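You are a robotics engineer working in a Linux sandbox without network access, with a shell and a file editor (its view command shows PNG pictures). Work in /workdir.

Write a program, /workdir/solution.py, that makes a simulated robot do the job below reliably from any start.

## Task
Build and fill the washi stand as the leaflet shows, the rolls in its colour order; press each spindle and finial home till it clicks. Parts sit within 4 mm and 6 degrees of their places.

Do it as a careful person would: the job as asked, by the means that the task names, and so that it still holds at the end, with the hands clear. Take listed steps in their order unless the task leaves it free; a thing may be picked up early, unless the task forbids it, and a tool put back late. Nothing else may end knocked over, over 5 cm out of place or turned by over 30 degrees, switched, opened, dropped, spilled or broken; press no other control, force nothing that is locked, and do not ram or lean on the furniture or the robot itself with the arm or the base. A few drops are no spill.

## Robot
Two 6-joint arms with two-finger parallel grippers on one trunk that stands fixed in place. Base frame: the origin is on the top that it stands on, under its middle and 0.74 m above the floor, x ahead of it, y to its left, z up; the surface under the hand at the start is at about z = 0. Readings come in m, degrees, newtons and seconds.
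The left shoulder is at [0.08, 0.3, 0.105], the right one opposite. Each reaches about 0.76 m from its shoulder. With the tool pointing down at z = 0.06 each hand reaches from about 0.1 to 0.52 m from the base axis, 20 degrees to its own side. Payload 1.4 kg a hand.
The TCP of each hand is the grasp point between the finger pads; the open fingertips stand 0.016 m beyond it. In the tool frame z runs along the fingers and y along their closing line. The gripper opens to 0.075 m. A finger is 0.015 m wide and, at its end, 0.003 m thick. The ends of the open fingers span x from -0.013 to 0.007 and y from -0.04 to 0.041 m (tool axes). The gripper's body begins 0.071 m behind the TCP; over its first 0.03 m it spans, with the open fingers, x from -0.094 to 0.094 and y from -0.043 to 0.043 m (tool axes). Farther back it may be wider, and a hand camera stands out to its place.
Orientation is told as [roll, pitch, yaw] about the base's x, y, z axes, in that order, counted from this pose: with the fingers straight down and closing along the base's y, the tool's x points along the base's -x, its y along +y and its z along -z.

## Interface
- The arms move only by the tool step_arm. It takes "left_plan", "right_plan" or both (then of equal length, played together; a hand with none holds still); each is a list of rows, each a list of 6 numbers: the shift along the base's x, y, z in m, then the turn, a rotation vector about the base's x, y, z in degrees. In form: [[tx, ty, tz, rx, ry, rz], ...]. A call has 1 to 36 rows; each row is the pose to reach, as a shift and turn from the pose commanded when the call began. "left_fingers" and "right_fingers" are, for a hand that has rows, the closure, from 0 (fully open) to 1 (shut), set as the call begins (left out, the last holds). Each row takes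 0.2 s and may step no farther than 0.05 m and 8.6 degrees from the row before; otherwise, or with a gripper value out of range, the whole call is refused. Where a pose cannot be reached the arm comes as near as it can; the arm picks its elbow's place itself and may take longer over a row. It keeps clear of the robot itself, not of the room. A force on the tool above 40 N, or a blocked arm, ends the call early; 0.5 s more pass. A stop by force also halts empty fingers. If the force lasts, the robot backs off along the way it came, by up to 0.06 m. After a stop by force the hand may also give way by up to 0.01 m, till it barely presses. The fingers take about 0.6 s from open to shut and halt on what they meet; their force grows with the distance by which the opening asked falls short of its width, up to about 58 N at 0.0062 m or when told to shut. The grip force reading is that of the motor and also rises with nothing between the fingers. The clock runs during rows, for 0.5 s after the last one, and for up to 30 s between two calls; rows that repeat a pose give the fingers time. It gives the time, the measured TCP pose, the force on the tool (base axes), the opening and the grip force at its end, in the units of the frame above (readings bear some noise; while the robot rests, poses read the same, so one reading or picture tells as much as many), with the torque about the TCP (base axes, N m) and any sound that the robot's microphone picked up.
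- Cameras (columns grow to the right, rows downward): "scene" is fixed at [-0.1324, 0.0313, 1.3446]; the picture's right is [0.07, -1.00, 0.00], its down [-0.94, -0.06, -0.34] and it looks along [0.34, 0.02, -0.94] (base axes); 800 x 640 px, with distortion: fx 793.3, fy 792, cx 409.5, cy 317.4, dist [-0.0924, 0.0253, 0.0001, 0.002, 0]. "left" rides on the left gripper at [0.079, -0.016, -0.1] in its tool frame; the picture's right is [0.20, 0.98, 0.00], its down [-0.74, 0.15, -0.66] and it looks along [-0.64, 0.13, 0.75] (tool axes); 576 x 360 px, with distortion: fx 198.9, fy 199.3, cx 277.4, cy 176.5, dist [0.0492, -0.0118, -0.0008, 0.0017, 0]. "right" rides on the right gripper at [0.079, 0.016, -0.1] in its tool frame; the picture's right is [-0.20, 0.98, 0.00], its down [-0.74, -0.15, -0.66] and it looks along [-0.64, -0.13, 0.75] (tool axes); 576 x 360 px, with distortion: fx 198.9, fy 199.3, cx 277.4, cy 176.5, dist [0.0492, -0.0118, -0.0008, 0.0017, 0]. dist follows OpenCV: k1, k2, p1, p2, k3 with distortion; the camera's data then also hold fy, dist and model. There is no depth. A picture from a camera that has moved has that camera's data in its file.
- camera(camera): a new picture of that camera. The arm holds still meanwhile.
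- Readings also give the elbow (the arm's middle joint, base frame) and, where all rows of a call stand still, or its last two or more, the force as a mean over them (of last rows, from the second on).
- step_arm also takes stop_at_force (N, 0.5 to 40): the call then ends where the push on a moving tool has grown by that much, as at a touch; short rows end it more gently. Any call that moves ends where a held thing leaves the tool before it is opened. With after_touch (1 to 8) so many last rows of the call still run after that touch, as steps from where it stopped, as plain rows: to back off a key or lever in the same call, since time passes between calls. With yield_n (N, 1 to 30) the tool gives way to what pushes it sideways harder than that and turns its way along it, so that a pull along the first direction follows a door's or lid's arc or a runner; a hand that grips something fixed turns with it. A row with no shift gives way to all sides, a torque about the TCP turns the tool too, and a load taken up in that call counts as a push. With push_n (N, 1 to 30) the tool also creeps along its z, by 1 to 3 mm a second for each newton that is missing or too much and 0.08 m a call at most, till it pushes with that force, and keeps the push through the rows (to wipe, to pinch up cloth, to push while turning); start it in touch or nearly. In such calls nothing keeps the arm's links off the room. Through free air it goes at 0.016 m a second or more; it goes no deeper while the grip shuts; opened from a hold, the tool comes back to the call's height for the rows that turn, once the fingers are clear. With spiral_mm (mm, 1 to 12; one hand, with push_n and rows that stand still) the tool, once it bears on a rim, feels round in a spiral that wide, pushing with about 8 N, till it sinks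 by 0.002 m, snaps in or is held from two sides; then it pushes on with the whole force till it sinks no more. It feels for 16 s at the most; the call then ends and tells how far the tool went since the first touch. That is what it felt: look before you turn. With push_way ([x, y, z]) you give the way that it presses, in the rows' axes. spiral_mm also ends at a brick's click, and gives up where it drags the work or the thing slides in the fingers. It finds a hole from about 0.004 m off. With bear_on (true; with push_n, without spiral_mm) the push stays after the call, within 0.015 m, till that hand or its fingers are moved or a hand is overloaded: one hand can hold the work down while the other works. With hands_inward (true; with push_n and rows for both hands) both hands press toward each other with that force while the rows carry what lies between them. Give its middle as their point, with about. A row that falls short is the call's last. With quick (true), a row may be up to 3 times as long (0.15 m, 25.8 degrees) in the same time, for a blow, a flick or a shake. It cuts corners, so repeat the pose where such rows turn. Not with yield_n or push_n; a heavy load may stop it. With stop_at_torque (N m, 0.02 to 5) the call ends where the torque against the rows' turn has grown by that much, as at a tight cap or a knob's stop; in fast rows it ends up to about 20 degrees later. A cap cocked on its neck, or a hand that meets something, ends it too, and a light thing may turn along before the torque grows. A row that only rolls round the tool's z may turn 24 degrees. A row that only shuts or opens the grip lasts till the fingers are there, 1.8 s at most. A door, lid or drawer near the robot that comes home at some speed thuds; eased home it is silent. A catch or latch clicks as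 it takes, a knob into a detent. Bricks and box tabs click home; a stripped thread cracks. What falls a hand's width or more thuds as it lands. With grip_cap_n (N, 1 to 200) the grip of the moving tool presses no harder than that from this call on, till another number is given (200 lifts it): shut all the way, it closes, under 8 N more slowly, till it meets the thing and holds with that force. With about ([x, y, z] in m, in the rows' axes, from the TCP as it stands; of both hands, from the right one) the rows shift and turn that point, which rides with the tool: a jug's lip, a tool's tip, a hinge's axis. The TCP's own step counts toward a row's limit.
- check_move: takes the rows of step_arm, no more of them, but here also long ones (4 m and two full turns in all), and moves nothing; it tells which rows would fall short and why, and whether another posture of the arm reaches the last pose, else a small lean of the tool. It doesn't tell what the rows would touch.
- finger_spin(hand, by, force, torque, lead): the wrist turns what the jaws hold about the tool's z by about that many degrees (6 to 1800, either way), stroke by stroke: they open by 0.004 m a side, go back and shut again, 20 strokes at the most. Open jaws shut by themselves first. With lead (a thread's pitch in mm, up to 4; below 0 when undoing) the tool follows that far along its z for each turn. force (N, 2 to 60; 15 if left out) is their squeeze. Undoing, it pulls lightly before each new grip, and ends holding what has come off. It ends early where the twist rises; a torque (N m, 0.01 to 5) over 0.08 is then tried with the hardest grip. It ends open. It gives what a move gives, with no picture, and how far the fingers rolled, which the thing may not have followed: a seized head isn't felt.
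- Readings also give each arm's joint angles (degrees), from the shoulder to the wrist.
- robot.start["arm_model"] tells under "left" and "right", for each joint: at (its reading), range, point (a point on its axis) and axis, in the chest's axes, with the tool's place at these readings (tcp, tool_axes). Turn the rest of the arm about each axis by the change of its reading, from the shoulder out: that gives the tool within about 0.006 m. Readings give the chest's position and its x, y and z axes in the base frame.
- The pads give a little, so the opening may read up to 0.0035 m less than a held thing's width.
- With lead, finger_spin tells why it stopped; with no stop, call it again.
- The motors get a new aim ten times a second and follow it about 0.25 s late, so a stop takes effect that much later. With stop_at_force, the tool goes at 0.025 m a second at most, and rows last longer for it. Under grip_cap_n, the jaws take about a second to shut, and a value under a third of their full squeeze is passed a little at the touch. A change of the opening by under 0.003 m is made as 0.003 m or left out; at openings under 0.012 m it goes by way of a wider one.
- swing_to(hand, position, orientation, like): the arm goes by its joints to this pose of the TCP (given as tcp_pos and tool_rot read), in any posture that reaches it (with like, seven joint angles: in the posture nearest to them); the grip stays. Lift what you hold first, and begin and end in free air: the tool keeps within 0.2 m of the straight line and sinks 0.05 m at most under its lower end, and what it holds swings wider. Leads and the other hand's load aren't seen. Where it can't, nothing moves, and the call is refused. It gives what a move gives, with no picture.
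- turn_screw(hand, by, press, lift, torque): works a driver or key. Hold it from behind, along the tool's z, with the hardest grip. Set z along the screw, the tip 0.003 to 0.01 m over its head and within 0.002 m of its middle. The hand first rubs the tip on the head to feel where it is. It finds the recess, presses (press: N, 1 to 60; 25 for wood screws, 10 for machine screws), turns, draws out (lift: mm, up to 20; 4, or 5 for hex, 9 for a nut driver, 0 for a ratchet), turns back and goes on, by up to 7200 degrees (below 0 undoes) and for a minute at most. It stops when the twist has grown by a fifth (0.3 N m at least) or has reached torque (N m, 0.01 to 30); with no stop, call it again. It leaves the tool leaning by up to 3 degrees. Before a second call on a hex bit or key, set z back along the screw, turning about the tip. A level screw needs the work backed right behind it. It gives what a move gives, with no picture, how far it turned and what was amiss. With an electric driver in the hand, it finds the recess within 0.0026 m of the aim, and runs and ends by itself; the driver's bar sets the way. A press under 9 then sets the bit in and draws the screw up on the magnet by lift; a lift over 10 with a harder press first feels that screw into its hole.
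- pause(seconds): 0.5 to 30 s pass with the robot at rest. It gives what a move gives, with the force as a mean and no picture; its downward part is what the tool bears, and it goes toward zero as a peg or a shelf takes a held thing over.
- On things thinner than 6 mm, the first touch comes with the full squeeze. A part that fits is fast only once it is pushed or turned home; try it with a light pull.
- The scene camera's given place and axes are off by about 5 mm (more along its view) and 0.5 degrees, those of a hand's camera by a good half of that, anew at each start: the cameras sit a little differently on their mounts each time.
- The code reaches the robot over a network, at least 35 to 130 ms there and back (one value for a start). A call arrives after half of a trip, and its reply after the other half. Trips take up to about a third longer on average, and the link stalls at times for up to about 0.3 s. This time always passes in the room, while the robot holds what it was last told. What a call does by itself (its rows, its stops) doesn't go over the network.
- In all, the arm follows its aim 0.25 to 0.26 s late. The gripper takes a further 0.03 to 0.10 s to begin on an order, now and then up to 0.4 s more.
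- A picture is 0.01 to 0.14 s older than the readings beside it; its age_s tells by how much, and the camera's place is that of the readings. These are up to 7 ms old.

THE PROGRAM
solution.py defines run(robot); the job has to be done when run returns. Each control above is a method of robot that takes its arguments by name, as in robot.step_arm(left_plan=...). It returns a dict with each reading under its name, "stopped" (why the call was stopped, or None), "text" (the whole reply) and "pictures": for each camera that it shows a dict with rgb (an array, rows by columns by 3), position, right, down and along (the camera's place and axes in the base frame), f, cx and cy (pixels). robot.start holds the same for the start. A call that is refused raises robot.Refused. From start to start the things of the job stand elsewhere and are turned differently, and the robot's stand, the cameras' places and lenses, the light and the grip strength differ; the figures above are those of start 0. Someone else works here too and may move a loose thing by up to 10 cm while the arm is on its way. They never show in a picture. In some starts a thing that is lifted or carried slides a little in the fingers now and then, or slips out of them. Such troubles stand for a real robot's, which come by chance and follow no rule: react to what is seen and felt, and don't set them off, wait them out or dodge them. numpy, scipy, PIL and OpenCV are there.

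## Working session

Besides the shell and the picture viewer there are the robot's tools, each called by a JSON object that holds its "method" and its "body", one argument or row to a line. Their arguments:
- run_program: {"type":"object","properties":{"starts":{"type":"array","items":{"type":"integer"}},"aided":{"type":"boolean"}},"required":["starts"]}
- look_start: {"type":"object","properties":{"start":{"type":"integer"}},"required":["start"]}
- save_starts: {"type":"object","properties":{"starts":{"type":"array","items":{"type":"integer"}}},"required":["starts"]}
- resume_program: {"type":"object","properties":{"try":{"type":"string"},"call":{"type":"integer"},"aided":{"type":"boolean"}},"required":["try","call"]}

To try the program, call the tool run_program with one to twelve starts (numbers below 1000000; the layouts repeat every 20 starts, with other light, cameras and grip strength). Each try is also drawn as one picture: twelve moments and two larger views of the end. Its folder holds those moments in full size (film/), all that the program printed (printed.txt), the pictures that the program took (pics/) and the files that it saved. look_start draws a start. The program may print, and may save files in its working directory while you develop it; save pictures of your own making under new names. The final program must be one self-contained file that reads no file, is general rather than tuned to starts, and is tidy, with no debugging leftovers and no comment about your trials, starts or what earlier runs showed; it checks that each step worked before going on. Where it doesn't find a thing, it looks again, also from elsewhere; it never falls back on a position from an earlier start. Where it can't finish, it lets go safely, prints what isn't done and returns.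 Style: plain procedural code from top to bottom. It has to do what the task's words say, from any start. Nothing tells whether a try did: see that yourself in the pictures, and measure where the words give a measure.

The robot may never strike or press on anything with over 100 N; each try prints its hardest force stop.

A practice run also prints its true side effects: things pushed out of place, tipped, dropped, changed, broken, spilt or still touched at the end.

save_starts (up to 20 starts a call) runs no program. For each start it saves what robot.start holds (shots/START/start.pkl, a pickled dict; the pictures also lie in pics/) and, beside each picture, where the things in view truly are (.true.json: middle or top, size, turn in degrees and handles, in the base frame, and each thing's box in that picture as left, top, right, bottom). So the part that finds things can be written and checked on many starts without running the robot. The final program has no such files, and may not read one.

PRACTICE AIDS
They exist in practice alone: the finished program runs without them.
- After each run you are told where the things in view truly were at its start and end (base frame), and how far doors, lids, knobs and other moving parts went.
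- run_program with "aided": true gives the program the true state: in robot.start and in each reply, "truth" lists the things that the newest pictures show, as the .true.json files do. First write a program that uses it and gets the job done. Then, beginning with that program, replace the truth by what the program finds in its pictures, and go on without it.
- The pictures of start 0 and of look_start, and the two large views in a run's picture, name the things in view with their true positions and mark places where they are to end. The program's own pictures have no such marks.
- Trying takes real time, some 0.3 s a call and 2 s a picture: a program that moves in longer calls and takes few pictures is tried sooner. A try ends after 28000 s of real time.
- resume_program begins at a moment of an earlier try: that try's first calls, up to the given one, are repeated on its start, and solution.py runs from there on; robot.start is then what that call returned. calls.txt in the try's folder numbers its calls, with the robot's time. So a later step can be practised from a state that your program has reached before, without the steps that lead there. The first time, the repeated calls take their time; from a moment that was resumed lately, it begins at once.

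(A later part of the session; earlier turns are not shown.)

```bash
cd /workdir && cat src/30_arms.py src/35_finding.py
```

```text
# ---------------------------------------------------------------- what is known

world = {'board': None, 'base': None,      # their poses
         'parts': {},                       # the pose of each part that has been found
         'fitted': [],                      # the parts that are on the stand for good
         'handled': set(),                  # the parts that have been gripped
         'last seen': {},                   # where parts went missing
         'mirages': [],                     # where parts seemed to be, but were not
         'bad grips': [],                   # hands and tool poses that did not get hold of a part
         'clicked': False,                  # whether the part in hand has clicked
         'hand': None,                      # the hand that worked last
         'grey': {}}                        # the mat's colour to each camera
arms = {}

# An arm's errors: joint zeros, tool turn and shift, foot shift and sag, which stay, and the
# play of the joints and the tool, which changes with every move.
LASTING = np.r_[np.radians([1, 1.5, 1.5, 2.5, 2.5, 2.5, 0.4, 0.4, 0.4]), [0.008] * 6, 0.02, 0.02]
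PASSING = np.r_[np.radians([0.15, 0.15, 0.2, 0.3, 0.3, 0.3]), [0.0008] * 3]


def note_pose(hand, read):
    """Take in the pose that a hand reads; what was known of its play fades as it moves."""
    joints, sizes = arm_joints(hand, read), np.r_[LASTING, PASSING]
    arm = arms.setdefault(hand, {'joints': joints, 'errors': 0 * sizes, 'doubt': np.diag(sizes**2),
                                 'holds': None, 'trued': False, 'hemmed in': False})
    kept = np.ones(len(sizes))
    kept[len(LASTING):] = np.exp(-np.abs(joints - arm['joints']).max() / 0.1 - 0.05)
    arm.update(read=read, joints=joints, errors=arm['errors'] * kept,
               doubt=arm['doubt'] * np.outer(kept, kept) + np.diag((1 - kept**2) * sizes**2))


def take_readings(reply):
    world['clicked'] |= any(word in str(reply.get('heard')) for word in ('snap', 'click'))
    for hand in SIDE:
        if hand + '_tcp_pos' in reply:
            axes = Rotation.from_euler('xyz', reply[hand + '_tool_rot'], degrees=True).as_matrix()
            note_pose(hand, frame(reply[hand + '_tcp_pos'], axes @ TOOL_DOWN))
            arms[hand].update(opening=reply[hand + '_width'], force=np.array(reply[hand + '_wrist_force']))
    return reply


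def true_tool(hand, joints=None, errors=None):
    """Where the tool truly is when the joints read like this (left out: now)."""
    joints = arms[hand]['joints'] if joints is None else joints
    errors = arms[hand]['errors'] if errors is None else errors
    zeros, twist, shift, foot, sag, play, slack = np.split(errors, [6, 9, 12, 15, 17, 23])
    points = arm_chain(hand, joints)[1][..., :2]
    levers = np.linalg.norm(points[..., -1:, :] - points[..., :2, :], axis=-1) - 0.25
    tool = arm_chain(hand, joints + zeros + play + (sag * levers) @ np.eye(6)[1:3])[0]
    return frame(foot + slack) @ tool @ frame(shift, turn(twist))


def joints_for(hand, tool):
    """The joint readings at which the tool truly has this pose."""
    joints = arm_joints(hand, tool)
    for _ in range(4):
        joints = arm_joints(hand, tool @ inverse(true_tool(hand, joints))
                            @ arm_chain(hand, joints)[0])
    return joints


def as_read(hand, tool):
    """About the pose that a hand reads when it truly has this one."""
    return tool @ inverse(true_tool(hand, arm_joints(hand, tool))) @ tool


def seat_of(size):
    """The pose of a spindle that is home in the base."""
    return world['base'] @ frame([0, HOLE_AT[size], BASE_TOP])


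def rack_pose(aside):
    """The pose of a spindle that stands in the rack, so far from its middle."""
    return world['board'] @ frame([RACK_AHEAD, aside, RACK_TOP])


def place_of(name):
    """A part's pose on the finished stand, and how far above that it comes clear."""
    for size in SPINDLES:
        if name == size:
            return seat_of(size), TENON
        if name == FINIALS[size]:
            return raised(seat_of(size), BODY[size]), STUD
        if name in ROLLS[size]:
            below = ROLLS[size].index(name) * ROLL_H
            return raised(seat_of(size), below + ROLL_H / 2), BODY[size] + STUD - below


def loose_parts():
    return [name for name in PARTS if name not in world['fitted'] + held_parts()]


def missing_parts():
    return [name for name in loose_parts() if name not in world['parts']]


def held_parts():
    return [arm['holds'][0] for arm in arms.values() if arm['holds']]


def table_solids(but=()):
    """The board with its rack, the base and the parts that are not in a hand."""
    solids = [slab(world['board'], BOARD_HALF, MAT_TOP), slab(world['base'], BASE_HALF, BASE_TOP),
              slab(world['board'] @ frame([RACK_AHEAD, 0, 0]), RACK_HALF, RACK_TOP)]
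    for name, pose in world['parts'].items():
        if name not in but and name not in held_parts():
            solids += part_solids(name, pose)
    return solids


def leaflet():
    """The leaflet on its easel behind the board."""
    return hull(place(world['board'], [(LEAFLET_AHEAD + x, y, z) for y in (-0.24, 0.24)
                                       for x, z in [(-0.003, 0), (0.138, 0.27), (0.3, 0.27), (0.3, 0)]]))


def furniture():
    """The leaflet, the camera mast and the arms' feet."""
    mast = [rod(0 * UP, 0.04 * UP, 0.05), rod(0 * UP, 0.09 * UP, 0.04), rod(0 * UP, MAST_TOP, 0.03)]
    feet = [solid for y in (0.3, -0.3) for solid in
            (rod(np.array([0.06, y, 0]), np.array([0.06, y, 0.14]), 0.048),
             slab(frame([0.06, y, 0]), (0.036, 0.1), 0.02))]
    return [leaflet()] + mast + feet


def arm_solids(hand, tool=None):
    tool = true_tool(hand) if tool is None else tool
    links = arm_chain(hand, arm_joints(hand, tool))[1]
    return ([rod(a - 0.04 * unit(b - a), b + 0.04 * unit(b - a), 0.045) for a, b in zip(links, links[1:])]
            + [box(tool, (-0.097, -0.065, -0.19), (0.01, 0.065, 0.02)),
               box(tool, (0, -0.04, -0.135), (0.11, 0.04, -0.08))])


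def fit_mount(view, hand):
    """Find the camera's true pose on the tool from the outline of the fingers in its picture."""
    given = inverse(arms[hand]['read']) @ view['camera']
    chains = [(chain + [0, arms[hand]['opening'] / 2, 0]) * [1, side, 1]
              for side in (1, -1) for chain in (FINGER_FRONT, FINGER_BACK)]
    outline = np.vstack([line(a, b)[2:-2] for chain in chains for a, b in zip(chain, chain[1:])])
    result = fit(dict(view, camera=given), lambda motion: carried(motion, outline),
                 given[:3, 3], spread_of(0.3, 3))
    arms[hand].update(given=given, mount=inverse(result['motion']) @ given)


def settle_view(view, hand):
    """Fit a hand camera's picture to the board and the stand, and learn from the misfit."""
    arm = arms[hand]

    def aim():
        view['tool'] = true_tool(hand)
        view['camera'] = view['tool'] @ arm['mount']
        view['blockers'] = (gripper_solids(view['tool'], arm['opening']) + furniture()
                            + arm_solids(OTHER[hand]))
        if arm['holds']:
            view['blockers'] += part_solids(arm['holds'][0], view['tool'] @ arm['holds'][1])

    aim()
    tool, eye = view['tool'], view['camera'][:3, 3]
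    slopes = np.column_stack([difference(true_tool(hand, errors=arm['errors'] + 1e-5 * row), tool)
                              for row in np.eye(len(arm['errors']))]) / 1e-5
    spread = slopes @ arm['doubt'] @ slopes.T
    outline = np.vstack([board_outline(world['board']), stand_outline(eye)])
    solids = table_solids()

    def edges_after(motion):
        back = inverse(motion)
        moved = dict(view, camera=back @ view['camera'], blockers=[])
        edges = carried(motion, visible_edges(moved, outline, solids))
        return edges[~hidden(edges[:, 0], eye, view['blockers'], 0.0015)]

    result = fit(view, edges_after, tool[:3, 3], spread)
    if result['share'] < 0.55 and result['count'] > 150:
        wider = fit(view, edges_after, tool[:3, 3], 6 * spread)
        if wider['share'] > result['share'] + 0.15:
            result, spread, arm['doubt'] = wider, 6 * spread, 6 * arm['doubt']
    view['settled'] = result['share'] > 0.45 and result['count'] > 60
    if view['settled']:
        step = difference(inverse(result['motion']) @ tool, tool)
        gain = arm['doubt'] @ slopes.T @ np.linalg.inv(spread)
        left_over = np.linalg.inv(np.linalg.inv(spread) + result['told'] / 2)
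        arm['errors'] = arm['errors'] + gain @ step
        arm['doubt'] = arm['doubt'] - gain @ (spread - left_over) @ gain.T
        aim()
    return view


# ---------------------------------------------------------------- finding things

# Each material against the grey mat: log red/green, log blue/green, and how dark and how
# bright it may be beside its surroundings.
COLOURS = {'pink': (0.34, 0.16, 0.55, 2.0), 'red': (0.8, -0.06, 0.4, 1.2),
           'orange': (0.45, -0.7, 0.45, 1.3), 'yellow': (0.1, -0.9, 0.55, 1.7),
           'green': (-0.42, -0.58, 0.3, 1.3), 'teal': (-0.82, 0.05, 0.3, 1.3),
           'blue': (-0.25, 0.58, 0.3, 1.3), 'purple': (0.34, 0.43, 0.3, 1.2),
           'black': (0.08, -0.1, 0.0, 0.42), 'white': (-0.02, 0.02, 1.3, 9.0),
           'finial': (0.25, -0.19, 0.25, 0.7), 'spindle': (0.22, -0.28, 0.45, 1.6),
           'shade': (0.08, -0.13, 0.55, 9.0)}
GRID = 0.002
TURNS = frame(0 * UP, spin(2, np.radians(np.arange(0, 360, 10))))


def ground(points):
    """The height of the table, the mat, the rack or the base under points."""
    height = np.zeros(np.shape(points)[:-1])
    for pose, half, top in [(world['board'], BOARD_HALF, MAT_TOP), (world['base'], BASE_HALF, BASE_TOP),
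                            (world['board'] @ frame([RACK_AHEAD, 0, 0]), RACK_HALF, RACK_TOP)]:
        inside = (np.abs(place(inverse(pose), points)[..., :2]) < half).all(-1)
        height = np.where(inside, top, height)
    return height


def add_colours(view):
    """Give a view its colours against the mat's grey and its brightness against the surroundings."""
    spots = np.mgrid[-0.145:0.145:25j, -0.325:0.325:50j, 0.008:0.008:1j].reshape(3, -1).T
    spots = place(world['board'], spots)
    spots = spots[in_picture(view, spots) & ~hidden(spots, view['camera'][:3, 3],
                                                    view['blockers'] + table_solids()[1:], 0.004)]
    if len(spots) > 30:
        grey = np.median(sample(view['image'], project(view, spots)[None])[0], 0)
        world['grey'][view['name']] = grey / grey.mean()
    image = view['image'] / world['grey'].get(view['name'], world['grey']['scene'])
    image = np.where(view['image'].min(-1, keepdims=True) > 205, image.mean(-1, keepdims=True), image)
    logs, level = np.log(image + 15), image.mean(-1)
    floor = 0.35 * np.percentile(level, 65)
    around = np.exp(cv2.GaussianBlur(np.log(np.maximum(level, floor)), (0, 0), 25))
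    view['colours'] = np.dstack([logs[..., 0] - logs[..., 1], logs[..., 2] - logs[..., 1],
                                 level / around, 0.035 + 2.5 / (level + 15)]).astype(np.float32)
    return view


def seeking(view, name):
    """The view with a map of how much it looks like a part's material, from 0 to 1."""
    material = 'spindle' if name in SPINDLES else name.split()[0]
    if material not in view:
        *hue, darkest, brightest = np.float32(COLOURS[material])
        colours = view['colours']
        depth = np.clip(colours[..., :2] @ hue / np.dot(hue, hue), 0.65, 1.7)
        off_hue = np.linalg.norm(colours[..., :2] - depth[..., None] * hue, axis=-1)
        off_hue /= colours[..., 3] + 0.1 * depth * np.linalg.norm(hue)
        off_level = (colours[..., 2] - np.clip(colours[..., 2], darkest, brightest)) / 0.1
        view[material] = np.exp(-(off_hue**2 + off_level**2) / 2)
        if name in SPINDLES:                    # beech is redder than the table, unless overexposed
            redness = cv2.GaussianBlur(colours[..., 0] + 0.5 * colours[..., 1], (0, 0), 0.8)
            view[material] *= np.clip(np.maximum(redness / 0.04, (view['image'][..., 0] - 235) / 15), 0, 1)
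    return dict(with_wood(view, 0.2 * view[material]), alike=view[material])


def part_surface(name):
    """Points on a part where it has its own colour, and the normals there."""
    rings = []
    for z0, z1, r0, r1 in SECTIONS[kind_of(name)]:
        for share in np.linspace(0, 1, int((z1 - z0 + 0.003) / 0.005) + 2)[1:-1]:
            rings.append((z0 + share * (z1 - z0), r0 + share * (r1 - r0), z1 - z0, r0 - r1))
    if kind_of(name) == 'roll':
        rings += [(side * ROLL_H / 2, r, 0, side) for side in (1, -1) for r in (0.0178, 0.0188, 0.0198)]
    elif kind_of(name) == 'finial':
        rings += [(FINIAL_H, 0.004, 0, 1), (0, 0.012, 0, -1)]
    else:
        rings += [(BODY[name], 0.0075, 0, 1), (0, 0.0105, 0, -1)]
    points = [circle(z * UP, radius)[::3, 0] for z, radius, _, _ in rings]
    normals = [unit(out * unit(ring * [1, 1, 0]) + up * UP) for ring, (_, _, out, up) in zip(points, rings)]
    return np.vstack(points), np.vstack(normals)


def colour_match(view, name, pose, solids):
    """How well the visible surface of a part in this pose has the part's colour."""
    points, normals = part_surface(name)
    points, eye = place(pose, points), view['camera'][:3, 3]
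    facing = (normals @ pose[:3, :3].T * unit(eye - points)).sum(1) > 0.3
    points = points[facing & in_picture(view, points)]
    points = points[~hidden(points, eye, part_solids(name, pose) + solids, -0.0003)
                    & ~hidden(points, eye, view['blockers'], 0.002)]
    if len(points) <= 8:
        return 0.0
    pixels = project(view, points[None])
    alike = sample(view['alike'], pixels)
    if name != 'white':
        return alike.mean()
    shaded = sample(seeking(view, 'shade')['alike'], pixels)    # white turns greyish in a shadow
    return max(alike.mean(), np.maximum(alike, shaded).mean() - 0.25)


def resting_poses(name, odd):
    """How a part can rest with its middle over the origin: as it usually does, or otherwise."""
    sections = SECTIONS[kind_of(name)]
    low, high, radius = sections[0][0], sections[-1][1], width_of(name) / 2
    centred = frame(-UP * (low + high) / 2)
    standing = [frame(UP * (high - low) / 2, spin(0, flip)) @ centred for flip in (0, np.pi)]
    lying = [frame(UP * radius, spin(2, heading) @ spin(1, np.pi / 2)) @ centred
             for heading in np.radians(np.arange(0, 360, 15))]
    if name in SPINDLES:
        return standing if odd else lying
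    if kind_of(name) == 'roll':
        return lying[:12] if odd else standing[:1]
    return standing[1:] + lying[::2] if odd else standing[:1]


def seeds(view, name, centre, reach, solids, odd):
    """Poses around a centre where a part's footprint covers its colour best."""
    points, normals = part_surface(name)
    poses = resting_poses(name, odd)
    low = np.maximum(centre[:2] - reach, [-0.04, world['board'][1, 3] - 0.56]) - 0.04
    high = np.minimum(centre[:2] + reach, world['board'][:2, 3] + [0.34, 0.56]) + 0.04
    grid = np.moveaxis(np.mgrid[low[0]:high[0]:GRID, low[1]:high[1]:GRID, 0:1][..., 0], 0, -1)
    grid[..., 2] = ground(grid)
    height = np.mean([place(pose, points)[normals @ pose[2, :3] > 0.4, 2].mean() for pose in poses])
    tops = grid + height * UP
    alike = sample(view['alike'], project(view, tops)) * in_picture(view, tops)
    lit = alike > 0.05
    alike[lit] *= ~hidden(tops[lit], view['camera'][:3, 3], view['blockers'] + solids, 0.001)
    responses = []
    for pose in poses:
        cells = np.round(place(pose, points)[normals @ pose[2, :3] > 0.4, :2] / GRID).astype(int) + 35
        footprint = np.zeros((71, 71), np.float32)
        np.add.at(footprint, tuple(cells.T), 1 / len(cells))
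        responses.append(cv2.filter2D(alike, -1, cv2.GaussianBlur(footprint, (0, 0), 0.8)
                                      - 0.8 * cv2.GaussianBlur(footprint, (0, 0), 7)))
    best = np.max(responses, 0) * (np.linalg.norm(grid[..., :2] - centre[:2], axis=-1) < reach)
    peaks = np.argwhere((best == cv2.dilate(best, np.ones((11, 11)))) & (best > max(0.08, 0.5 * best.max())))
    peaks = sorted(map(tuple, peaks), key=lambda peak: -best[peak])[:6]
    order = [np.argsort([-response[peak] for response in responses]) for peak in peaks]
    return [frame(grid[peak]) @ poses[k] for peak, ranks in zip(peaks, order)
            for k in ranks[:6 if odd else 1]]


def turned_over(name, pose):
    """The pose with a part's ends swapped and its thick middle left in place."""
    middle = BODY[name] / 2 if name in SPINDLES else 0
    return pose @ frame(UP * middle, spin(0, np.pi)) @ frame(-UP * middle)


def on_a_step(name, pose):
    """The pose itself or, across a step in the ground, lying level on it and leaning on it."""
    foot = middle_of(name, pose) * [1, 1, 0]
    rim = circle(0 * UP, width_of(name) / 2)[:, 0]
    heights, under = ground(foot + rim), ground(foot)
    if np.ptp(heights) == 0 or name in SPINDLES or pose[2, 2] < 0.9:
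        return [pose]
    uphill = unit((heights - heights.mean()) @ rim)
    slope = min(np.ptp(heights) / (np.ptp((rim @ uphill)[heights < heights.max()]) + 1e-6), 0.4)
    leaning = nudge(np.r_[np.cross(uphill, UP) * np.arcsin(slope), UP * slope * (rim @ uphill).max()],
                    foot + heights.min() * UP)
    return [raised(pose, heights.max() - under), raised(pose, heights.min() - under),
            leaning @ raised(pose, heights.min() - under)]


def fit_resting(view, name, pose, solids):
    """Fit a part that rests near this pose; the result's score tells how surely it is there."""
    tilt, height = (4, 1.2) if 0.7 < pose[2, 2] < 0.999 else (0.7, 0.5)
    wood = 0.5 if kind_of(name) == 'finial' or (name in SPINDLES and pose[2, 2] < 0.9) else 0
    result = fit_part(view, name, pose, spread_of([tilt, tilt, 8], [4, 4, height]), solids, wood)
    colour = colour_match(view, name, result['pose'], solids)
    points = part_surface(name)[0]
    points = place(result['pose'], points[np.hypot(*points.T[:2]) > 0.01])
    middle = middle_of(name, result['pose'])
    if kind_of(name) != 'roll' or middle[2] < BASE_TOP + ROLL_H:
        points = np.vstack([points, middle])    # only a roll that hangs on a spindle has a thing in it
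    sure = (result['merit'] > 0.4 and colour > 0.35 and result['merit'] + colour > 1.05
            and distance_to(points, solids + [leaflet()]).min() > -0.004)
    if name in SPINDLES and pose[2, 2] < 0.9 and ground(middle) == RACK_TOP:
        sure = False                            # the rack itself looks like a spindle lying on it
    usual = 1 if points[:, 2].min() < RACK_TOP - 0.003 or name == 'tall' else 0.8
    return dict(result, colour=colour,
                score=sure * usual * (result['merit'] - 0.3) * colour * result['count'])


def hanging_poses(view, name, centre, reach, solids):
    """Poses in which a roll that has caught askew on a spindle shows its colour best."""
    poses = []
    for size in SPINDLES:
        if size in world['fitted'] and np.linalg.norm((seat_of(size)[:3, 3] - centre)[:2]) < reach:
            skews = [frame(height * UP, spin(1, 0.22)) for height in np.arange(ROLL_H, BODY[size], 0.005)]
            skews += [frame([0.004, 0, BODY[size] + above], spin(1, 0.5)) for above in (-0.003, 0.002, 0.007)]
            poses += [seat_of(size) @ about @ skew for about in TURNS[::4] for skew in skews]
    return sorted(poses, key=lambda pose: -colour_match(view, name, pose, solids))[:6]


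def find_part(view, name, centre, reach, odd, mirages):
    """The best fit of a part within reach of a centre, away from its mirages."""
    view, solids = seeking(view, name), table_solids(but=[name])
    poses = seeds(view, name, centre, reach, solids, odd)
    if name in SPINDLES:
        holes = [rack_pose(y) for y in ([-0.075, 0, 0.075] if odd else [0] if name == 'tall' else [])]
        poses += [turned_over(name, pose) for pose in poses if not odd]
        poses += [hole for hole in holes if np.linalg.norm(hole[:2, 3] - centre[:2]) < reach]
    elif kind_of(name) == 'roll' and name in world['handled']:
        poses += hanging_poses(view, name, centre, reach, solids)
    for other, spot in mirages:
        if other.split()[0] == name.split()[0]:
            poses = [pose for pose in poses if np.linalg.norm(middle_of(name, pose) - spot) > 0.02]
    fits = [fit_resting(view, name, start, solids) for pose in poses for start in on_a_step(name, pose)]
    return max(fits, key=lambda result: result['score'], default={'score': 0})


def in_plain_view(view, name, pose):
    points = place(pose, part_surface(name)[0])
    return np.mean(in_picture(view, points) & ~hidden(points, view['camera'][:3, 3],
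                                                      view['blockers'] + table_solids(but=[name])[1:], 0.002)) > 0.7


def spot_parts(view, names, centre, reach, odd=False, mirages=()):
    """Search a picture for parts and note those that it shows, the surest first."""
    fits = {name: find_part(view, name, centre, reach, odd, mirages) for name in names}
    found = []
    while fits:
        name = max(fits, key=lambda name: fits[name]['score'])
        best = fits.pop(name)
        if best['score'] < 5:
            break
        world['parts'][name] = best['pose']
        found.append(name)
        for other, result in fits.items():
            if result['score'] and np.linalg.norm(middle_of(other, result['pose'])
                                                  - middle_of(name, best['pose'])) < 0.08:
                fits[other] = find_part(view, other, centre, reach, odd, mirages)
    return found


def review(view, centre, reach):
    """Bring what is known of the loose parts around a centre up to date; give those left unconfirmed."""
    near = {name: world['parts'].pop(name) for name in loose_parts() if name in world['parts']
            and np.linalg.norm((middle_of(name, world['parts'][name]) - centre)[:2]) < reach - 0.01}
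    names = [name for name in loose_parts() if name not in world['parts'] or name in SPINDLES[:2]]
    spot_parts(view, names, centre, reach)
    unconfirmed = []
    for name, pose in near.items():
        middle = middle_of(name, pose)
        twins = [twin for twin in (FINIALS.values() if kind_of(name) == 'finial' else [name])
                 if twin in names and twin not in world['parts']]
        if not twins or distance_to(middle, table_solids()[3:]) < 0.004:
            continue
        if in_plain_view(view, name, pose):
            mistaken = [other for other in loose_parts() if other not in names and kind_of(other) == kind_of(name)]
            if spot_parts(view, twins[:1], middle, 0.03, odd=True) or spot_parts(view, mistaken, middle, 0.02):
                continue
            faint = fit_resting(seeking(view, name), name, pose, table_solids())
            if faint['merit'] < 0.25 or faint['merit'] + faint['colour'] < 0.8:
                continue
        world['parts'][twins[0]] = pose
        unconfirmed.append(twins[0])
    return unconfirmed


def sweep(view, outline, around, reach, degrees, grid):
    """The level pose, of a grid of them around one, in which an outline lies best on the picture."""
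    outline = outline[::len(outline) // 150 + 1]
    grain = cv2.GaussianBlur(view['grain'], (0, 0), 3)
    offsets = np.arange(-reach, reach, grid)
    best, found = -1e9, around
    for yaw in np.radians(np.arange(-degrees, degrees + 1, 3)):
        for ahead in offsets:
            pose = frame([ahead, 0, 0]) @ around @ frame(0 * UP, spin(2, yaw))
            edges = carried(pose, outline)
            points = edges[:, 0] + np.outer(offsets, [0, 1, 0])[:, None]
            seen = sample(grain, project(view, points)) * in_picture(view, points)[..., None]
            merit = seen.reshape(len(offsets), -1) @ grain_wanted(*as_seen(view, edges)[1:]).ravel()
            if merit.max() > best:
                best, found = merit.max(), frame([0, offsets[merit.argmax()], 0]) @ pose
    return found


def fit_level(view, edges, pivot, degrees, millimetres):
    """Fit edges that can only slide and turn on the table."""
    return fit(view, lambda motion: carried(motion, edges), pivot,
               spread_of([0.001, 0.001, degrees], [millimetres, millimetres, 0.001]))


def find_board(view):
    """Place the board and the base by the scene camera's picture, and true up that camera."""
    board = sweep(view, board_outline(np.eye(4)), frame([0.35, 0, 0]), 0.25, 12, 0.01)
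    world['board'], world['base'] = board, board @ frame([BASE_AHEAD, 0, 0])
    edges = visible_edges(view, np.vstack([board_outline(board), base_outline(world['base'])]),
                          table_solids())
    motion = fit_level(view, edges, board[:3, 3], 2, 8)['motion']
    world['board'], world['base'] = motion @ world['board'], motion @ world['base']
    edges = carried(motion, edges)
    full = fit(view, lambda motion: carried(motion, edges), board[:3, 3], spread_of(0.5, [3, 3, 10]))
    view['camera'] = world['scene camera'] = inverse(full['motion']) @ view['camera']
    return full['share'] > 0.5


def stand_outline(eye):
    """The edges of the base and of the spindles that are home in it."""
    return np.vstack([base_outline(world['base'])] + [part_outline(size, world['parts'][size], eye)
                                                      for size in SPINDLES if size in world['fitted']])


def fit_stand(view, degrees, millimetres):
    edges = visible_edges(view, stand_outline(view['camera'][:3, 3]), table_solids())
    return fit_level(view, edges, world['base'][:3, 3], degrees, millimetres)


def move_stand(motion):
    world['base'] = motion @ world['base']
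    for name in world['fitted']:
        world['parts'][name] = motion @ world['parts'][name]


def follow_stand(view):
    """If the stand is not where it was, find where the picture shows it; tell whether it had moved."""
    here = fit_stand(view, 0.5, 1.5)
    if here['count'] < 80 or here['merit'] > 0.35:
        return False
    motion = sweep(view, base_outline(np.eye(4)), world['base'], 0.12, 45, 0.005) @ inverse(world['base'])
    move_stand(motion)
    there = fit_stand(view, 2, 4)
    moved = there['count'] > 80 and there['merit'] > max(here['merit'] + 0.2, 0.45)
    move_stand(there['motion'] if moved else inverse(motion))
    return moved


def look(robot, hand):
    """A picture from a hand's camera, with that camera's true pose."""
    view = make_view(hand, robot.camera(camera=hand)['pictures'][hand])
    note_pose(hand, view['camera'] @ inverse(arms[hand]['given']))
    settle_view(view, hand)
    if arms[hand]['trued'] and follow_stand(view):
        settle_view(view, hand)
    return add_colours(view)


def scene_view(picture):
    view = make_view('scene', picture)
    view['blockers'] = arm_solids('left') + arm_solids('right')
    if 'scene camera' in world:
        view['camera'] = world['scene camera']
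        follow_stand(view)
    elif not find_board(view):
        del world['scene camera']
        raise Failed('the board is not seen')
    view['blockers'] += furniture()
    return add_colours(view)
```

```bash
cd /workdir && cat src/40_motion.py src/50_grips.py
```

```text
# ---------------------------------------------------------------- keeping clear

def skin(corners, spacing):
    """Points spread over the surface of a convex piece."""
    points = []
    for triangle in corners[ConvexHull(corners).simplices]:
        count = int(np.linalg.norm(triangle - triangle[[1, 2, 0]], axis=1).max() / 0.002) + 1
        points += [np.array([a, b, count - a - b]) @ triangle / count
                   for a in range(count + 1) for b in range(count + 1 - a)]
    kept, points = list(corners), np.array(points)
    gaps = np.linalg.norm(points[:, None] - corners, axis=-1).min(1)
    while gaps.max() > spacing:
        kept.append(points[gaps.argmax()])
        gaps = np.minimum(gaps, np.linalg.norm(points - kept[-1], axis=1))
    return np.array(kept)


FINGER_SKIN = np.vstack([skin(piece, spacing) for piece, spacing
                         in zip(gripper_pieces(0), (0.005, 0.007, 0.011))])
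PALM_SKIN = skin(gripper_pieces(0)[-1], 0.018)


def hand_balls(hand, opening, holds=None):
    """The hand, its camera and what it holds, as balls (x, y, z, radius) in the tool frame."""
    finger = FINGER_SKIN + [0, opening / 2, 0]
    points = np.vstack([finger, finger * [1, -1, 1], PALM_SKIN])
    if holds:
        rims = [circle(z * UP, r)[::6, 0] for z0, z1, r0, r1 in SECTIONS[kind_of(holds[0])]
                for z, r in zip(np.linspace(z0, z1, 4), np.linspace(r0, r1, 4))]
        points = np.vstack([points, place(holds[1], np.vstack(rims))])
    camera = np.array([0.086, -0.017 * SIDE[hand], -0.106])
    stalk = [np.r_[point, 0.01] for point in np.linspace([0, 0, -0.1], camera, 5)]
    motor = [(-CRANK, 0, z, 0.04) for z in (-0.12, -0.15, -0.18)]
    return np.vstack([np.column_stack([points, np.zeros(len(points))]), stalk, motor,
                      np.r_[camera, CAMERA_R]])


def room_solids(hand, other_tool=None):
    """All that a hand has to keep clear of beside the known things of the job."""
    table = ('hull', np.array([[0, 0, 1.0, 0]]))
    unknown = [rack_pose(0)] if 'tall' in missing_parts() else []
    return ([table] + furniture() + arm_solids(OTHER[hand], other_tool)
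            + [solid for pose in unknown for solid in part_solids('tall', pose)])


def guard_gap(hand, tools, opening):
    """For each tool pose, how much nearer to its own body the robot would let the hand come."""
    balls = np.array([(x, side * (y + 500 * opening), z, radius) for side in (1, -1)
                      for x, y, z, radius in [(-3, 0, -1, 8), (-7, 10, -61, 14), (-75, 4, -66, 21)]]
                     + [(81, -20 * SIDE[hand], -121, 12)]) / 1000
    tools = as_read(hand, tools)
    own = arm_chain(hand, arm_joints(hand, tools))[1][..., None, :, :]
    points = np.concatenate([place(tools, balls[:, :3]), own[..., 2, :]], -2)
    radii = np.r_[balls[:, 3], 0.065]
    other = arm_chain(OTHER[hand], parked_joints(OTHER[hand]))[1]
    rods = [(links[..., 0, :], links[..., 1, :], 0.053) for links in (own, other)]
    rods += [(0 * UP, 0.024 * UP, 0.061), (0 * UP, 0.088 * UP, 0.037), (0 * UP, MAST_TOP, 0.028)]
    for y in (0.3, -0.3):
        rods += [((0.064, y - 0.078, 0.038), (0.064, y + 0.078, 0.038), 0.044),
                 ((0.069, y, 0), (0.069, y, 0.143), 0.042)]
    gaps = []
    for start, end, radius in rods:
        way, out = np.subtract(end, start), points - start
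        share = np.clip((out * way).sum(-1) / (way * way).sum(-1), 0, 1)
        gaps.append(np.linalg.norm(out - share[..., None] * way, axis=-1) - radius - radii)
    return np.min(gaps, (0, -1))


def leeway(hand, tools, opening):
    """Degrees left to the nearest joint limit, or less where the hand nears the robot's body."""
    return np.minimum(joint_room(arm_joints(hand, tools)), 4 + 600 * guard_gap(hand, tools, opening))


def clearance(hand, tools, balls, solids):
    """For each tool pose, the least gap between the hand or its forearm and the solids."""
    if not len(tools):
        return np.zeros(0)
    links = arm_chain(hand, arm_joints(hand, tools))[1]
    forearm = np.concatenate([np.linspace(links[:, 1], links[:, 2], 6, axis=1), links[:, 3:]], 1)
    points = np.concatenate([place(tools, balls[:, :3]), forearm], 1)
    return (distance_to(points, solids) - np.r_[balls[:, 3], [0.045] * 7]).min(1)


# ---------------------------------------------------------------- moving

def as_plan(hand, poses, origin=None):
    """The rows that take a hand through poses, as it would read them, from where it is or an origin."""
    origin = arms[hand]['read'] if origin is None else origin
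    steps = np.array([difference(pose, origin) for pose in poses])
    return {hand + '_plan': np.hstack([steps[:, 3:], np.degrees(steps[:, :3])]).tolist()}


def step(robot, hand, poses, origin=None, **options):
    reply = take_readings(robot.step_arm(**as_plan(hand, poses, origin), **options))
    arms[hand]['hemmed in'] = 'would meet' in reply['text']
    if arms[hand]['holds'] and arms[hand]['opening'] < arms[hand]['gripped'] - 0.005:
        lose(hand)
    return reply


def lose(hand):
    """Note that a part has left the fingers, and where."""
    name, held = arms[hand]['holds']
    arms[hand]['holds'] = None
    world['parts'].pop(name, None)
    world['last seen'][name] = middle_of(name, true_tool(hand) @ held)
    raise Failed('it slipped from the fingers')


def closure(opening):
    return float(np.clip(1 - opening / FULL_OPENING, 0, 1))


def set_fingers(robot, hand, opening, force=200):
    return step(robot, hand, [arms[hand]['read']], grip_cap_n=force, **{hand + '_fingers': closure(opening)})


def in_strides(poses, stride):
    """So few of a dense run of poses that no row is much longer than the stride or 7 degrees."""
    turns = np.linalg.norm(turn_of(poses[1:, :3, :3] @ np.swapaxes(poses[:-1, :3, :3], 1, 2)), axis=1)
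    shifts = np.linalg.norm(np.diff(poses[:, :3, 3], axis=0), axis=1)
    run = np.r_[0, np.cumsum(np.maximum(shifts / stride, turns / np.radians(7)))]
    count = int(run[-1]) + 1
    return poses[np.abs(run[:, None] - np.linspace(0, run[-1], count + 1)[1:]).argmin(0)]


def through(corners, count):
    return np.vstack([np.linspace(a, b, count) for a, b in zip(corners, corners[1:])])


def route(hand, goal, opening):
    """Joint angles to pass on a way to the goal that keeps clear of everything."""
    arm = arms[hand]
    start, end = arm_joints(hand, true_tool(hand)), arm_joints(hand, goal)
    opening = max(opening, arm['opening'])
    balls, solids = hand_balls(hand, opening, arm['holds']), table_solids() + room_solids(hand)
    ends = np.array([true_tool(hand), goal])

    def gaps(tools):
        return np.minimum(clearance(hand, tools, balls, solids), guard_gap(hand, tools, opening))

    at_ends = gaps(ends) - 0.003
    lift, chance = np.radians([0, -1, 0, 0, 0, 0]), np.random.default_rng(0)
    ways = [[start, start + a * lift, end + b * lift, end]
            for a in (0, 6, 12, 20, 30) for b in (0, 6, 12, 20, 30)]
    for scatter in chance.normal(size=(150, 6)) * [0.4, 0.3, 0.4, 0.4, 0.4, 0.4]:
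        middle = np.clip((start + end) / 2 + 15 * lift + scatter, JOINT_LOW + 0.1, JOINT_HIGH - 0.1)
        ways.append([start, start + 8 * lift, middle, end + 8 * lift, end])
    ways.sort(key=lambda way: np.linalg.norm(np.diff(way, axis=0), axis=1).sum())
    for margin in (0.03, 0.015, 0.004):
        for way in ways:
            tools = in_strides(arm_chain(hand, through(way, 100))[0], 0.02)
            away = np.linalg.norm(tools[:, None, :3, 3] - ends[:, :3, 3], axis=-1)
            needed = np.minimum((at_ends + 0.15 * away).min(1), margin)
            if all((gaps(tools[k::3]) > needed[k::3]).all() for k in range(min(3, len(tools)))):
                return way
    raise Failed(f'the {hand} arm has no clear way')


def readings_along(hand, way, count):
    """A dense run of the poses that a hand should read along a way."""
    joints = joints_for(hand, arm_chain(hand, through(way, count))[0])
    return arm_chain(hand, np.clip(joints, JOINT_LOW + 0.01, JOINT_HIGH - 0.01))[0]


def is_free(robot, hand, poses):
    """Whether the robot would let a hand pass through these poses without meeting itself."""
    return 'would meet' not in robot.check_move(**as_plan(hand, poses))['text']


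def is_allowed(robot, hand, above, tool, spare):
    """Whether there is a way down to a tool pose, with so much to spare toward the robot's body."""
    try:
        poses = in_strides(readings_along(hand, route(hand, above, 0), 100), 0.02)
    except Failed:
        return False
    around = frame(spare * np.array([(1, 0, 0), (0, 1, 0), (-1, 0, 0), (0, -1, 0), (1, 0, 0)]))
    return is_free(robot, hand, [*poses[np.linspace(0, len(poses) - 1, 24).round().astype(int)],
                                 *around @ as_read(hand, above), *around @ as_read(hand, tool)])


def back_away(robot, hand):
    """Take a hand that has come too near the robot's body a little way off, where it is let."""
    arm = arms[hand]
    shifts = frame(0.025 * unit(np.array([(x, y, z) for x in (-1, 0, 1) for y in (-1, 0, 1)
                                          for z in (0.1, 1)])))
    tools = shifts @ true_tool(hand)
    gaps = clearance(hand, tools, hand_balls(hand, arm['opening'], arm['holds']),
                     table_solids() + room_solids(hand))
    for k in np.argsort(-5 * np.minimum(gaps, 0.003) - guard_gap(hand, tools, arm['opening'])):
        if is_free(robot, hand, [shifts[k] @ arm['read']]):
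            step(robot, hand, [shifts[k] @ arm['read']] * 2)
            return


def travel(robot, hand, goal, opening=None):
    """Take a hand through free air to a pose, first straight up if it is among things."""
    arm = arms[hand]
    if arm['hemmed in']:
        back_away(robot, hand)
    lifts = raised(true_tool(hand), np.arange(0, 0.13, 0.01))
    gaps = clearance(hand, lifts, hand_balls(hand, arm['opening'], arm['holds']),
                     table_solids() + room_solids(hand))
    clear = (np.minimum(gaps, 0.01) - (leeway(hand, lifts, arm['opening']) < 0)).argmax()
    if clear:
        glide(robot, hand, lifts[clear])
    fingers = {} if opening is None else {hand + '_fingers': closure(opening)}
    way = route(hand, goal, opening or 0)
    poses, origin = in_strides(readings_along(hand, way, 400), 0.04), arm['read']
    for rows in np.array_split(np.concatenate([poses, poses[-1:]]), len(poses) // 36 + 1):
        reply, origin = step(robot, hand, rows, origin, **fingers), rows[-1]
        if reply['stopped']:
            step(robot, hand, [arm['read']] * 3)
            raise Failed(f"the {hand} arm was stopped: {reply['stopped']}")
        if np.linalg.norm(difference(origin, arm['read'])[3:]) > 0.03:
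            raise Failed(f'the {hand} arm did not get there')


def glide(robot, hand, goal, stride=0.02, **options):
    """Take a hand straight to a pose."""
    read = arms[hand]['read']
    change = difference(arm_chain(hand, joints_for(hand, goal))[0], read)
    count = int(max(np.linalg.norm(change[3:]) / stride, np.linalg.norm(change[:3]) / 0.1)) + 1
    shares = np.minimum(np.arange(1, min(count + 2, 37)) / count, 1)
    return step(robot, hand, [nudge(change * share, read[:3, 3]) @ read for share in shares], **options)


def settle(robot, hand, goal, within=0.001, tries=6):
    """Correct a hand's pose till the soft joints have brought it to the goal."""
    for _ in range(tries):
        off = difference(goal, true_tool(hand))
        if np.linalg.norm(off[3:] * [1, 1, 0.6]) < within and np.linalg.norm(off[:3]) < 0.02:
            return
        glide(robot, hand, goal)


def shift(robot, hand, height):
    """Move a hand's command straight up or down, wherever the hand has got to."""
    count = int(abs(height) / 0.02) + 1
    return step(robot, hand, raised(arms[hand]['read'], height * np.minimum(np.arange(1, count + 2) / count, 1)))


def parked_joints(hand):
    """A drawn-in posture, swung away from the stand."""
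    swing = SIDE[hand] * np.clip(0.3 + 3 * SIDE[hand] * world['board'][1, 3], 0.3, 0.9)
    return np.r_[swing, np.radians([-28, 118, 72, 0, 0])]


def parked(hand):
    return arm_chain(hand, parked_joints(hand))[0]


def park(robot, hand):
    if np.linalg.norm(difference(parked(hand), true_tool(hand))[3:]) > 0.03:
        travel(robot, hand, parked(hand))


def viewpoint(hand, spot, distance, swing=0.0):
    """A tool pose with room around it from which the hand's camera sees a spot, or None."""
    outward = np.arctan2(spot[1] - 0.3 * SIDE[hand], spot[0] - 0.06)
    turns, tilts, extra = np.mgrid[-0.9:0.91:0.3, -0.1:0.9:0.15, 0:0.13:0.04].reshape(3, -1)
    tools = frame(spot, tool_axes(outward + swing + turns, tilts)) @ frame(np.outer(distance + extra, -UP))
    solids = table_solids() + room_solids(hand, parked(OTHER[hand]))
    gap = clearance(hand, tools, hand_balls(hand, FULL_OPENING), solids)
    possible = (leeway(hand, tools, FULL_OPENING) > 10) & (gap > 0.035)
    neighbours = [solid for solid in table_solids()[3:] if distance_to(spot, [solid]) > 0.02]
    blocked = hidden((tools @ arms[hand]['mount'])[:, :3, 3], spot, neighbours, 0.015)
    cost = np.abs(turns) + np.abs(tilts - 0.2) + 8 * extra + blocked
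    return tools[possible][cost[possible].argmin()] if possible.any() else None


# ---------------------------------------------------------------- choosing a grip

PINCH = np.array([-0.003, 0, 0.0117])           # the point of the tool that goes on a part's axis
PAD = np.array([(6.5, 0, -30), (6.5, 0, 18), (-9, 0, 17), (-48, 0, -30)]) / 1000
LEANS = np.radians(np.r_[-140:-60:10, -60:61:5, 70:141:10])
WIDE, NARROW = 0.016, 0.008                     # how much wider than a part the fingers open
HOVER = 0.055


def grips_at(heights, leans, width, against):
    """Tool poses on a part: where on its axis, how far leaning from it, and what speaks against each."""
    heights = np.broadcast_to(heights, leans.shape)
    return {'poses': frame(np.outer(heights, UP), tool_axes(0, leans)) @ frame(-PINCH),
            'width': width, 'against': against}


def peg_grips(shoulder, way, length, radius):
    """Grips on a spindle's tenon or stud that keep the fingers just off its shoulder."""
    leans = LEANS[np.abs(np.cos(LEANS)) < 0.7]
    finger = (through(PAD, 40) - PINCH) @ np.swapaxes(tool_axes(0, leans), 1, 2)
    back = -way * finger[..., 2]
    off = np.where(np.abs(finger[..., 0]) < SPINDLE_R, back, -1).max(1) + 0.002
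    begins = off - np.where(np.abs(finger[..., 0]) < 0.001, back, -1).max(1)
    good = length - begins > 0.0065
    return grips_at(shoulder + way * off[good], leans[good], 2 * radius, 0.1 + 0.002 / (length - begins[good]))


def end_grips(name):
    """Grips on a spindle from end to end."""
    poses = frame(middle_of(name, np.eye(4)), spin(0, np.radians([90, -90]))) @ frame(-PINCH)
    return {'poses': poses, 'width': TENON + BODY[name] + STUD, 'against': 0.1}


def wall_grips():
    """Grips on a roll's wall, with one finger in its bore."""
    leans, width = np.radians(np.arange(5, 41, 5)), ROLL_R - ROLL_BORE + 0.003
    poses = grips_at(0.004, leans, width, 0)['poses']
    return {'poses': np.vstack([frame([0, side * (ROLL_R - width / 2), 0]) @ poses for side in (1, -1)]),
            'width': width, 'against': 0.65}


def grip_sets(name):
    """The usual grips on a part, then others for tight spots; the narrow ones serve only to shift it."""
    if name in SPINDLES:
        against = 0.2 * np.minimum(LEANS**2, 1)
        sets = [grips_at(min(0.7 * BODY[name], 0.048), LEANS, width_of(name), against),
                grips_at(0.4 * BODY[name], LEANS, width_of(name), against + 0.2), end_grips(name),
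                peg_grips(0, -1, TENON, TENON_R[name]), peg_grips(BODY[name], 1, STUD, STUD_R)]
        return [grips for grips in sets if grips['width'] + NARROW < FULL_OPENING]
    tips = np.maximum(0.0053 * np.cos(LEANS) + 0.0095 * np.abs(np.sin(LEANS)), 0.005)
    lowest, against = SECTIONS[kind_of(name)][0][0] + 0.0022 + tips, 0.4 * np.minimum(LEANS**2, 1)
    sets = [grips_at(lowest, LEANS, width_of(name), against),
            grips_at(lowest + 0.003, LEANS, width_of(name), against + 0.25)]
    return sets + [wall_grips()] * (kind_of(name) == 'roll')


def backed_off(tool, distance):
    """The tool drawn back as nearly upward as it can go in the plane of its fingers."""
    across = tool[..., :3, 1]
    return frame(distance * unit(UP - across[..., 2:] * across)) @ tool


def best_turns(hand, name, pose, grips, margins, rise):
    """For each grip on a part in this pose: the best tool pose round the part, its merit and opening.

    A merit near 1 is ample room for the joints and the hand, one below 0 is none.
    """
    tools = pose @ TURNS @ grips['poses'][:, None]
    ends = np.array([tools, backed_off(tools, rise)])
    room = joint_room(arm_joints(hand, ends.reshape(-1, 4, 4))).reshape(ends.shape[:3]).min(0)
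    possible = (room > 4) & (tools[..., 2, 2] < -0.45) & (np.abs(tools[..., 2, 1]) < 0.65)
    ease = np.minimum(room / 14, 1) + room / 400 - 0.4 * np.abs(tools[..., 2, 1])
    for other, bad in world['bad grips']:
        ease -= 0.4 * (other == hand) * (np.linalg.norm((tools - bad) * [1, 1, 1, 15], axis=(-2, -1)) < 0.6)
    solids = table_solids(but=[name]) + room_solids(hand, parked(OTHER[hand]))
    merit, openings = np.full(room.shape, -1.0), np.zeros(room.shape)
    for margin in margins:
        balls = hand_balls(hand, grips['width'] + margin)
        balls[:, 3] += 0.03 * np.linalg.norm(balls[:, :3] * [1, 0, 1] - [0, 0, 0.017], axis=1)
        free = possible & (merit.max(1, keepdims=True) < np.maximum(ease - 0.25, 0.01))
        guard = np.zeros(room.shape)
        guard[free] = guard_gap(hand, ends[:, free], grips['width'] + margin).min(0)
        free &= guard > -0.005
        free[free] = clearance(hand, tools[free], balls, solids) > 0
        gap = np.minimum(*(clearance(hand, backed_off(tools[free], back), balls, solids)
                           for back in (0.004, 0.018)))
        value = (np.minimum(gap / 0.005, 1) + ease[free] - 1 - 0.2 * (margin != margins[0])
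                 - 50 * np.maximum(0.022 - guard[free], 0))
        value = np.where(gap > 0, np.maximum(value, 0.01 * np.exp(value)), -1)
        openings[free] = np.where(value > merit[free], grips['width'] + margin, openings[free])
        merit[free] = np.maximum(merit[free], value)
    best = np.arange(len(tools)), merit.argmax(1)
    return {'tools': tools[best], 'merit': merit[best], 'opening': openings[best]}


def ways_at(name, pose, grips, margins=(WIDE, NARROW), rise=HOVER):
    return {hand: best_turns(hand, name, pose, grips, margins, rise) for hand in SIDE}


def best_move(grips, taking, leaving, favoured=None):
    """The hand and grip that do best both where a part is taken and where it is left."""
    moves = []
    for hand in SIDE:
        merit = np.minimum(taking[hand]['merit'], leaving[hand]['merit'])
        merit = np.where(merit > 0, np.maximum(merit - grips['against'], merit / 100), -1)
        k = merit.argmax()
        moves.append({'hand': hand, 'merit': merit[k], 'tool': taking[hand]['tools'][k], 'rest': None,
                      'opening': taking[hand]['opening'][k], 'width': grips['width']})
    return max(moves, key=lambda move: move['merit'] * (1.08 if move['hand'] == favoured else 1))


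def free_poses(name):
    """Poses in which a part can rest on open, level ground; roomy ones near the stand first."""
    spots = np.mgrid[0.14:0.45:0.02, -0.3:0.31:0.02, 0:1].reshape(3, -1).T + [0, world['board'][1, 3], 0]
    spots[:, 2] = ground(spots)
    level = np.ptp(ground(spots[:, None] + circle(0 * UP, 0.035)[::10, 0]), axis=1) == 0
    gap = distance_to(spots + 0.015 * UP, table_solids(but=[name])[1:] + furniture())
    worth = np.minimum(gap, 0.08) + 4 * spots[:, 2] - 0.1 * np.linalg.norm(spots - seat_of('medium')[:3, 3] * [1, 0.5, 1], axis=1)
    chosen = []
    for k in np.argsort(-worth):
        if level[k] and gap[k] > 0.045 and all(np.linalg.norm(spots[k] - spot) > 0.05 for spot in chosen):
            chosen.append(spots[k])
    poses = resting_poses(name, False)[::2] + (resting_poses(name, True)[1:] if kind_of(name) == 'finial' else [])
    pairs = sorted(((a, b) for a in range(min(len(chosen), 12)) for b in range(len(poses))),
                   key=lambda pair: pair[0] // 3 + 9 * (pair[1] > 0 and name not in SPINDLES))
    return [frame(chosen[a]) @ poses[b] for a, b in pairs]


def best_take(name, pose):
    """The merit of the best way to take hold of a part at all."""
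    takings = [(grips, ways_at(name, pose, grips)) for grips in grip_sets(name)]
    return max(best_move(grips, taking, taking)['merit'] for grips, taking in takings)


def plan_move(name, favoured=None, aside=False):
    """How to take a part: straight to its place or, where no grip serves both, to a resting pose."""
    sets, (seat, rise) = grip_sets(name), place_of(name)
    takings, seatings, best = [], [], {'merit': -1}
    for grips in sets:
        takings.append(ways_at(name, world['parts'][name], grips))
        if grips['width'] == width_of(name) and not aside:
            seatings.append(ways_at(name, seat, grips, (NARROW,), rise + 0.015))
            best = max(best, best_move(grips, takings[-1], seatings[-1], favoured), key=lambda move: move['merit'])
            if best['merit'] > 0.4:
                return best
    reachable = [best_move(grips, taking, taking)['merit'] for grips, taking in zip(sets, takings)]
    for pose in free_poses(name) if max(reachable) > best['merit'] else []:
        onward = 1 if aside else best_move(sets[0], ways_at(name, pose, sets[0]), seatings[0])['merit']
        for grips, taking, merit in zip(sets, takings, reachable):
            if min(merit, 0.5 * onward) > max(best['merit'], 0):
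                move = best_move(grips, taking, ways_at(name, pose, grips, (NARROW,)), favoured)
                if min(move['merit'], 0.5 * onward) > best['merit']:
                    best = dict(move, merit=min(move['merit'], 0.5 * onward), rest=pose)
        if best['merit'] > min(0.35, 0.8 * max(reachable)):
            break
    return best


def centred(name, pose):
    """A part's pose in the tool frame once the closing fingers have squared it up."""
    squared = frame_along(0 * UP, pose[:3, 2] * ([0, 1, 0] if abs(pose[1, 2]) > 0.7 else [1, 0, 1]))
    middle = middle_of(name, pose)
    by_wall = kind_of(name) == 'roll' and abs(middle[1]) > 0.012
    return frame(middle * [1, by_wall, 1] - middle_of(name, squared)) @ squared


def length_held(name, pose):
    """How long a piece of a part's thick middle lies between the pads, given its pose in the tool frame."""
    low, high = max(SECTIONS[kind_of(name)], key=lambda section: min(section[2:]))[:2]
    axis = place(pose, np.outer(np.linspace(low, high, 60), UP))
    return (high - low) * np.mean(distance_to(axis, [hull(np.vstack([PAD + [0, 1, 0], PAD - [0, 1, 0]]))]) < 0)


def tool_for(hand, pose, like):
    """The tool pose, near the given one, that brings the held part to this pose."""
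    part = like @ arms[hand]['holds'][1]
    swing = np.cross(part[:3, 2], pose[:3, 2])
    swing = unit(swing) * np.arctan2(np.linalg.norm(swing), part[:3, 2] @ pose[:3, 2])
    return nudge(np.r_[swing, pose[:3, 3] - part[:3, 3]], part[:3, 3]) @ like
```

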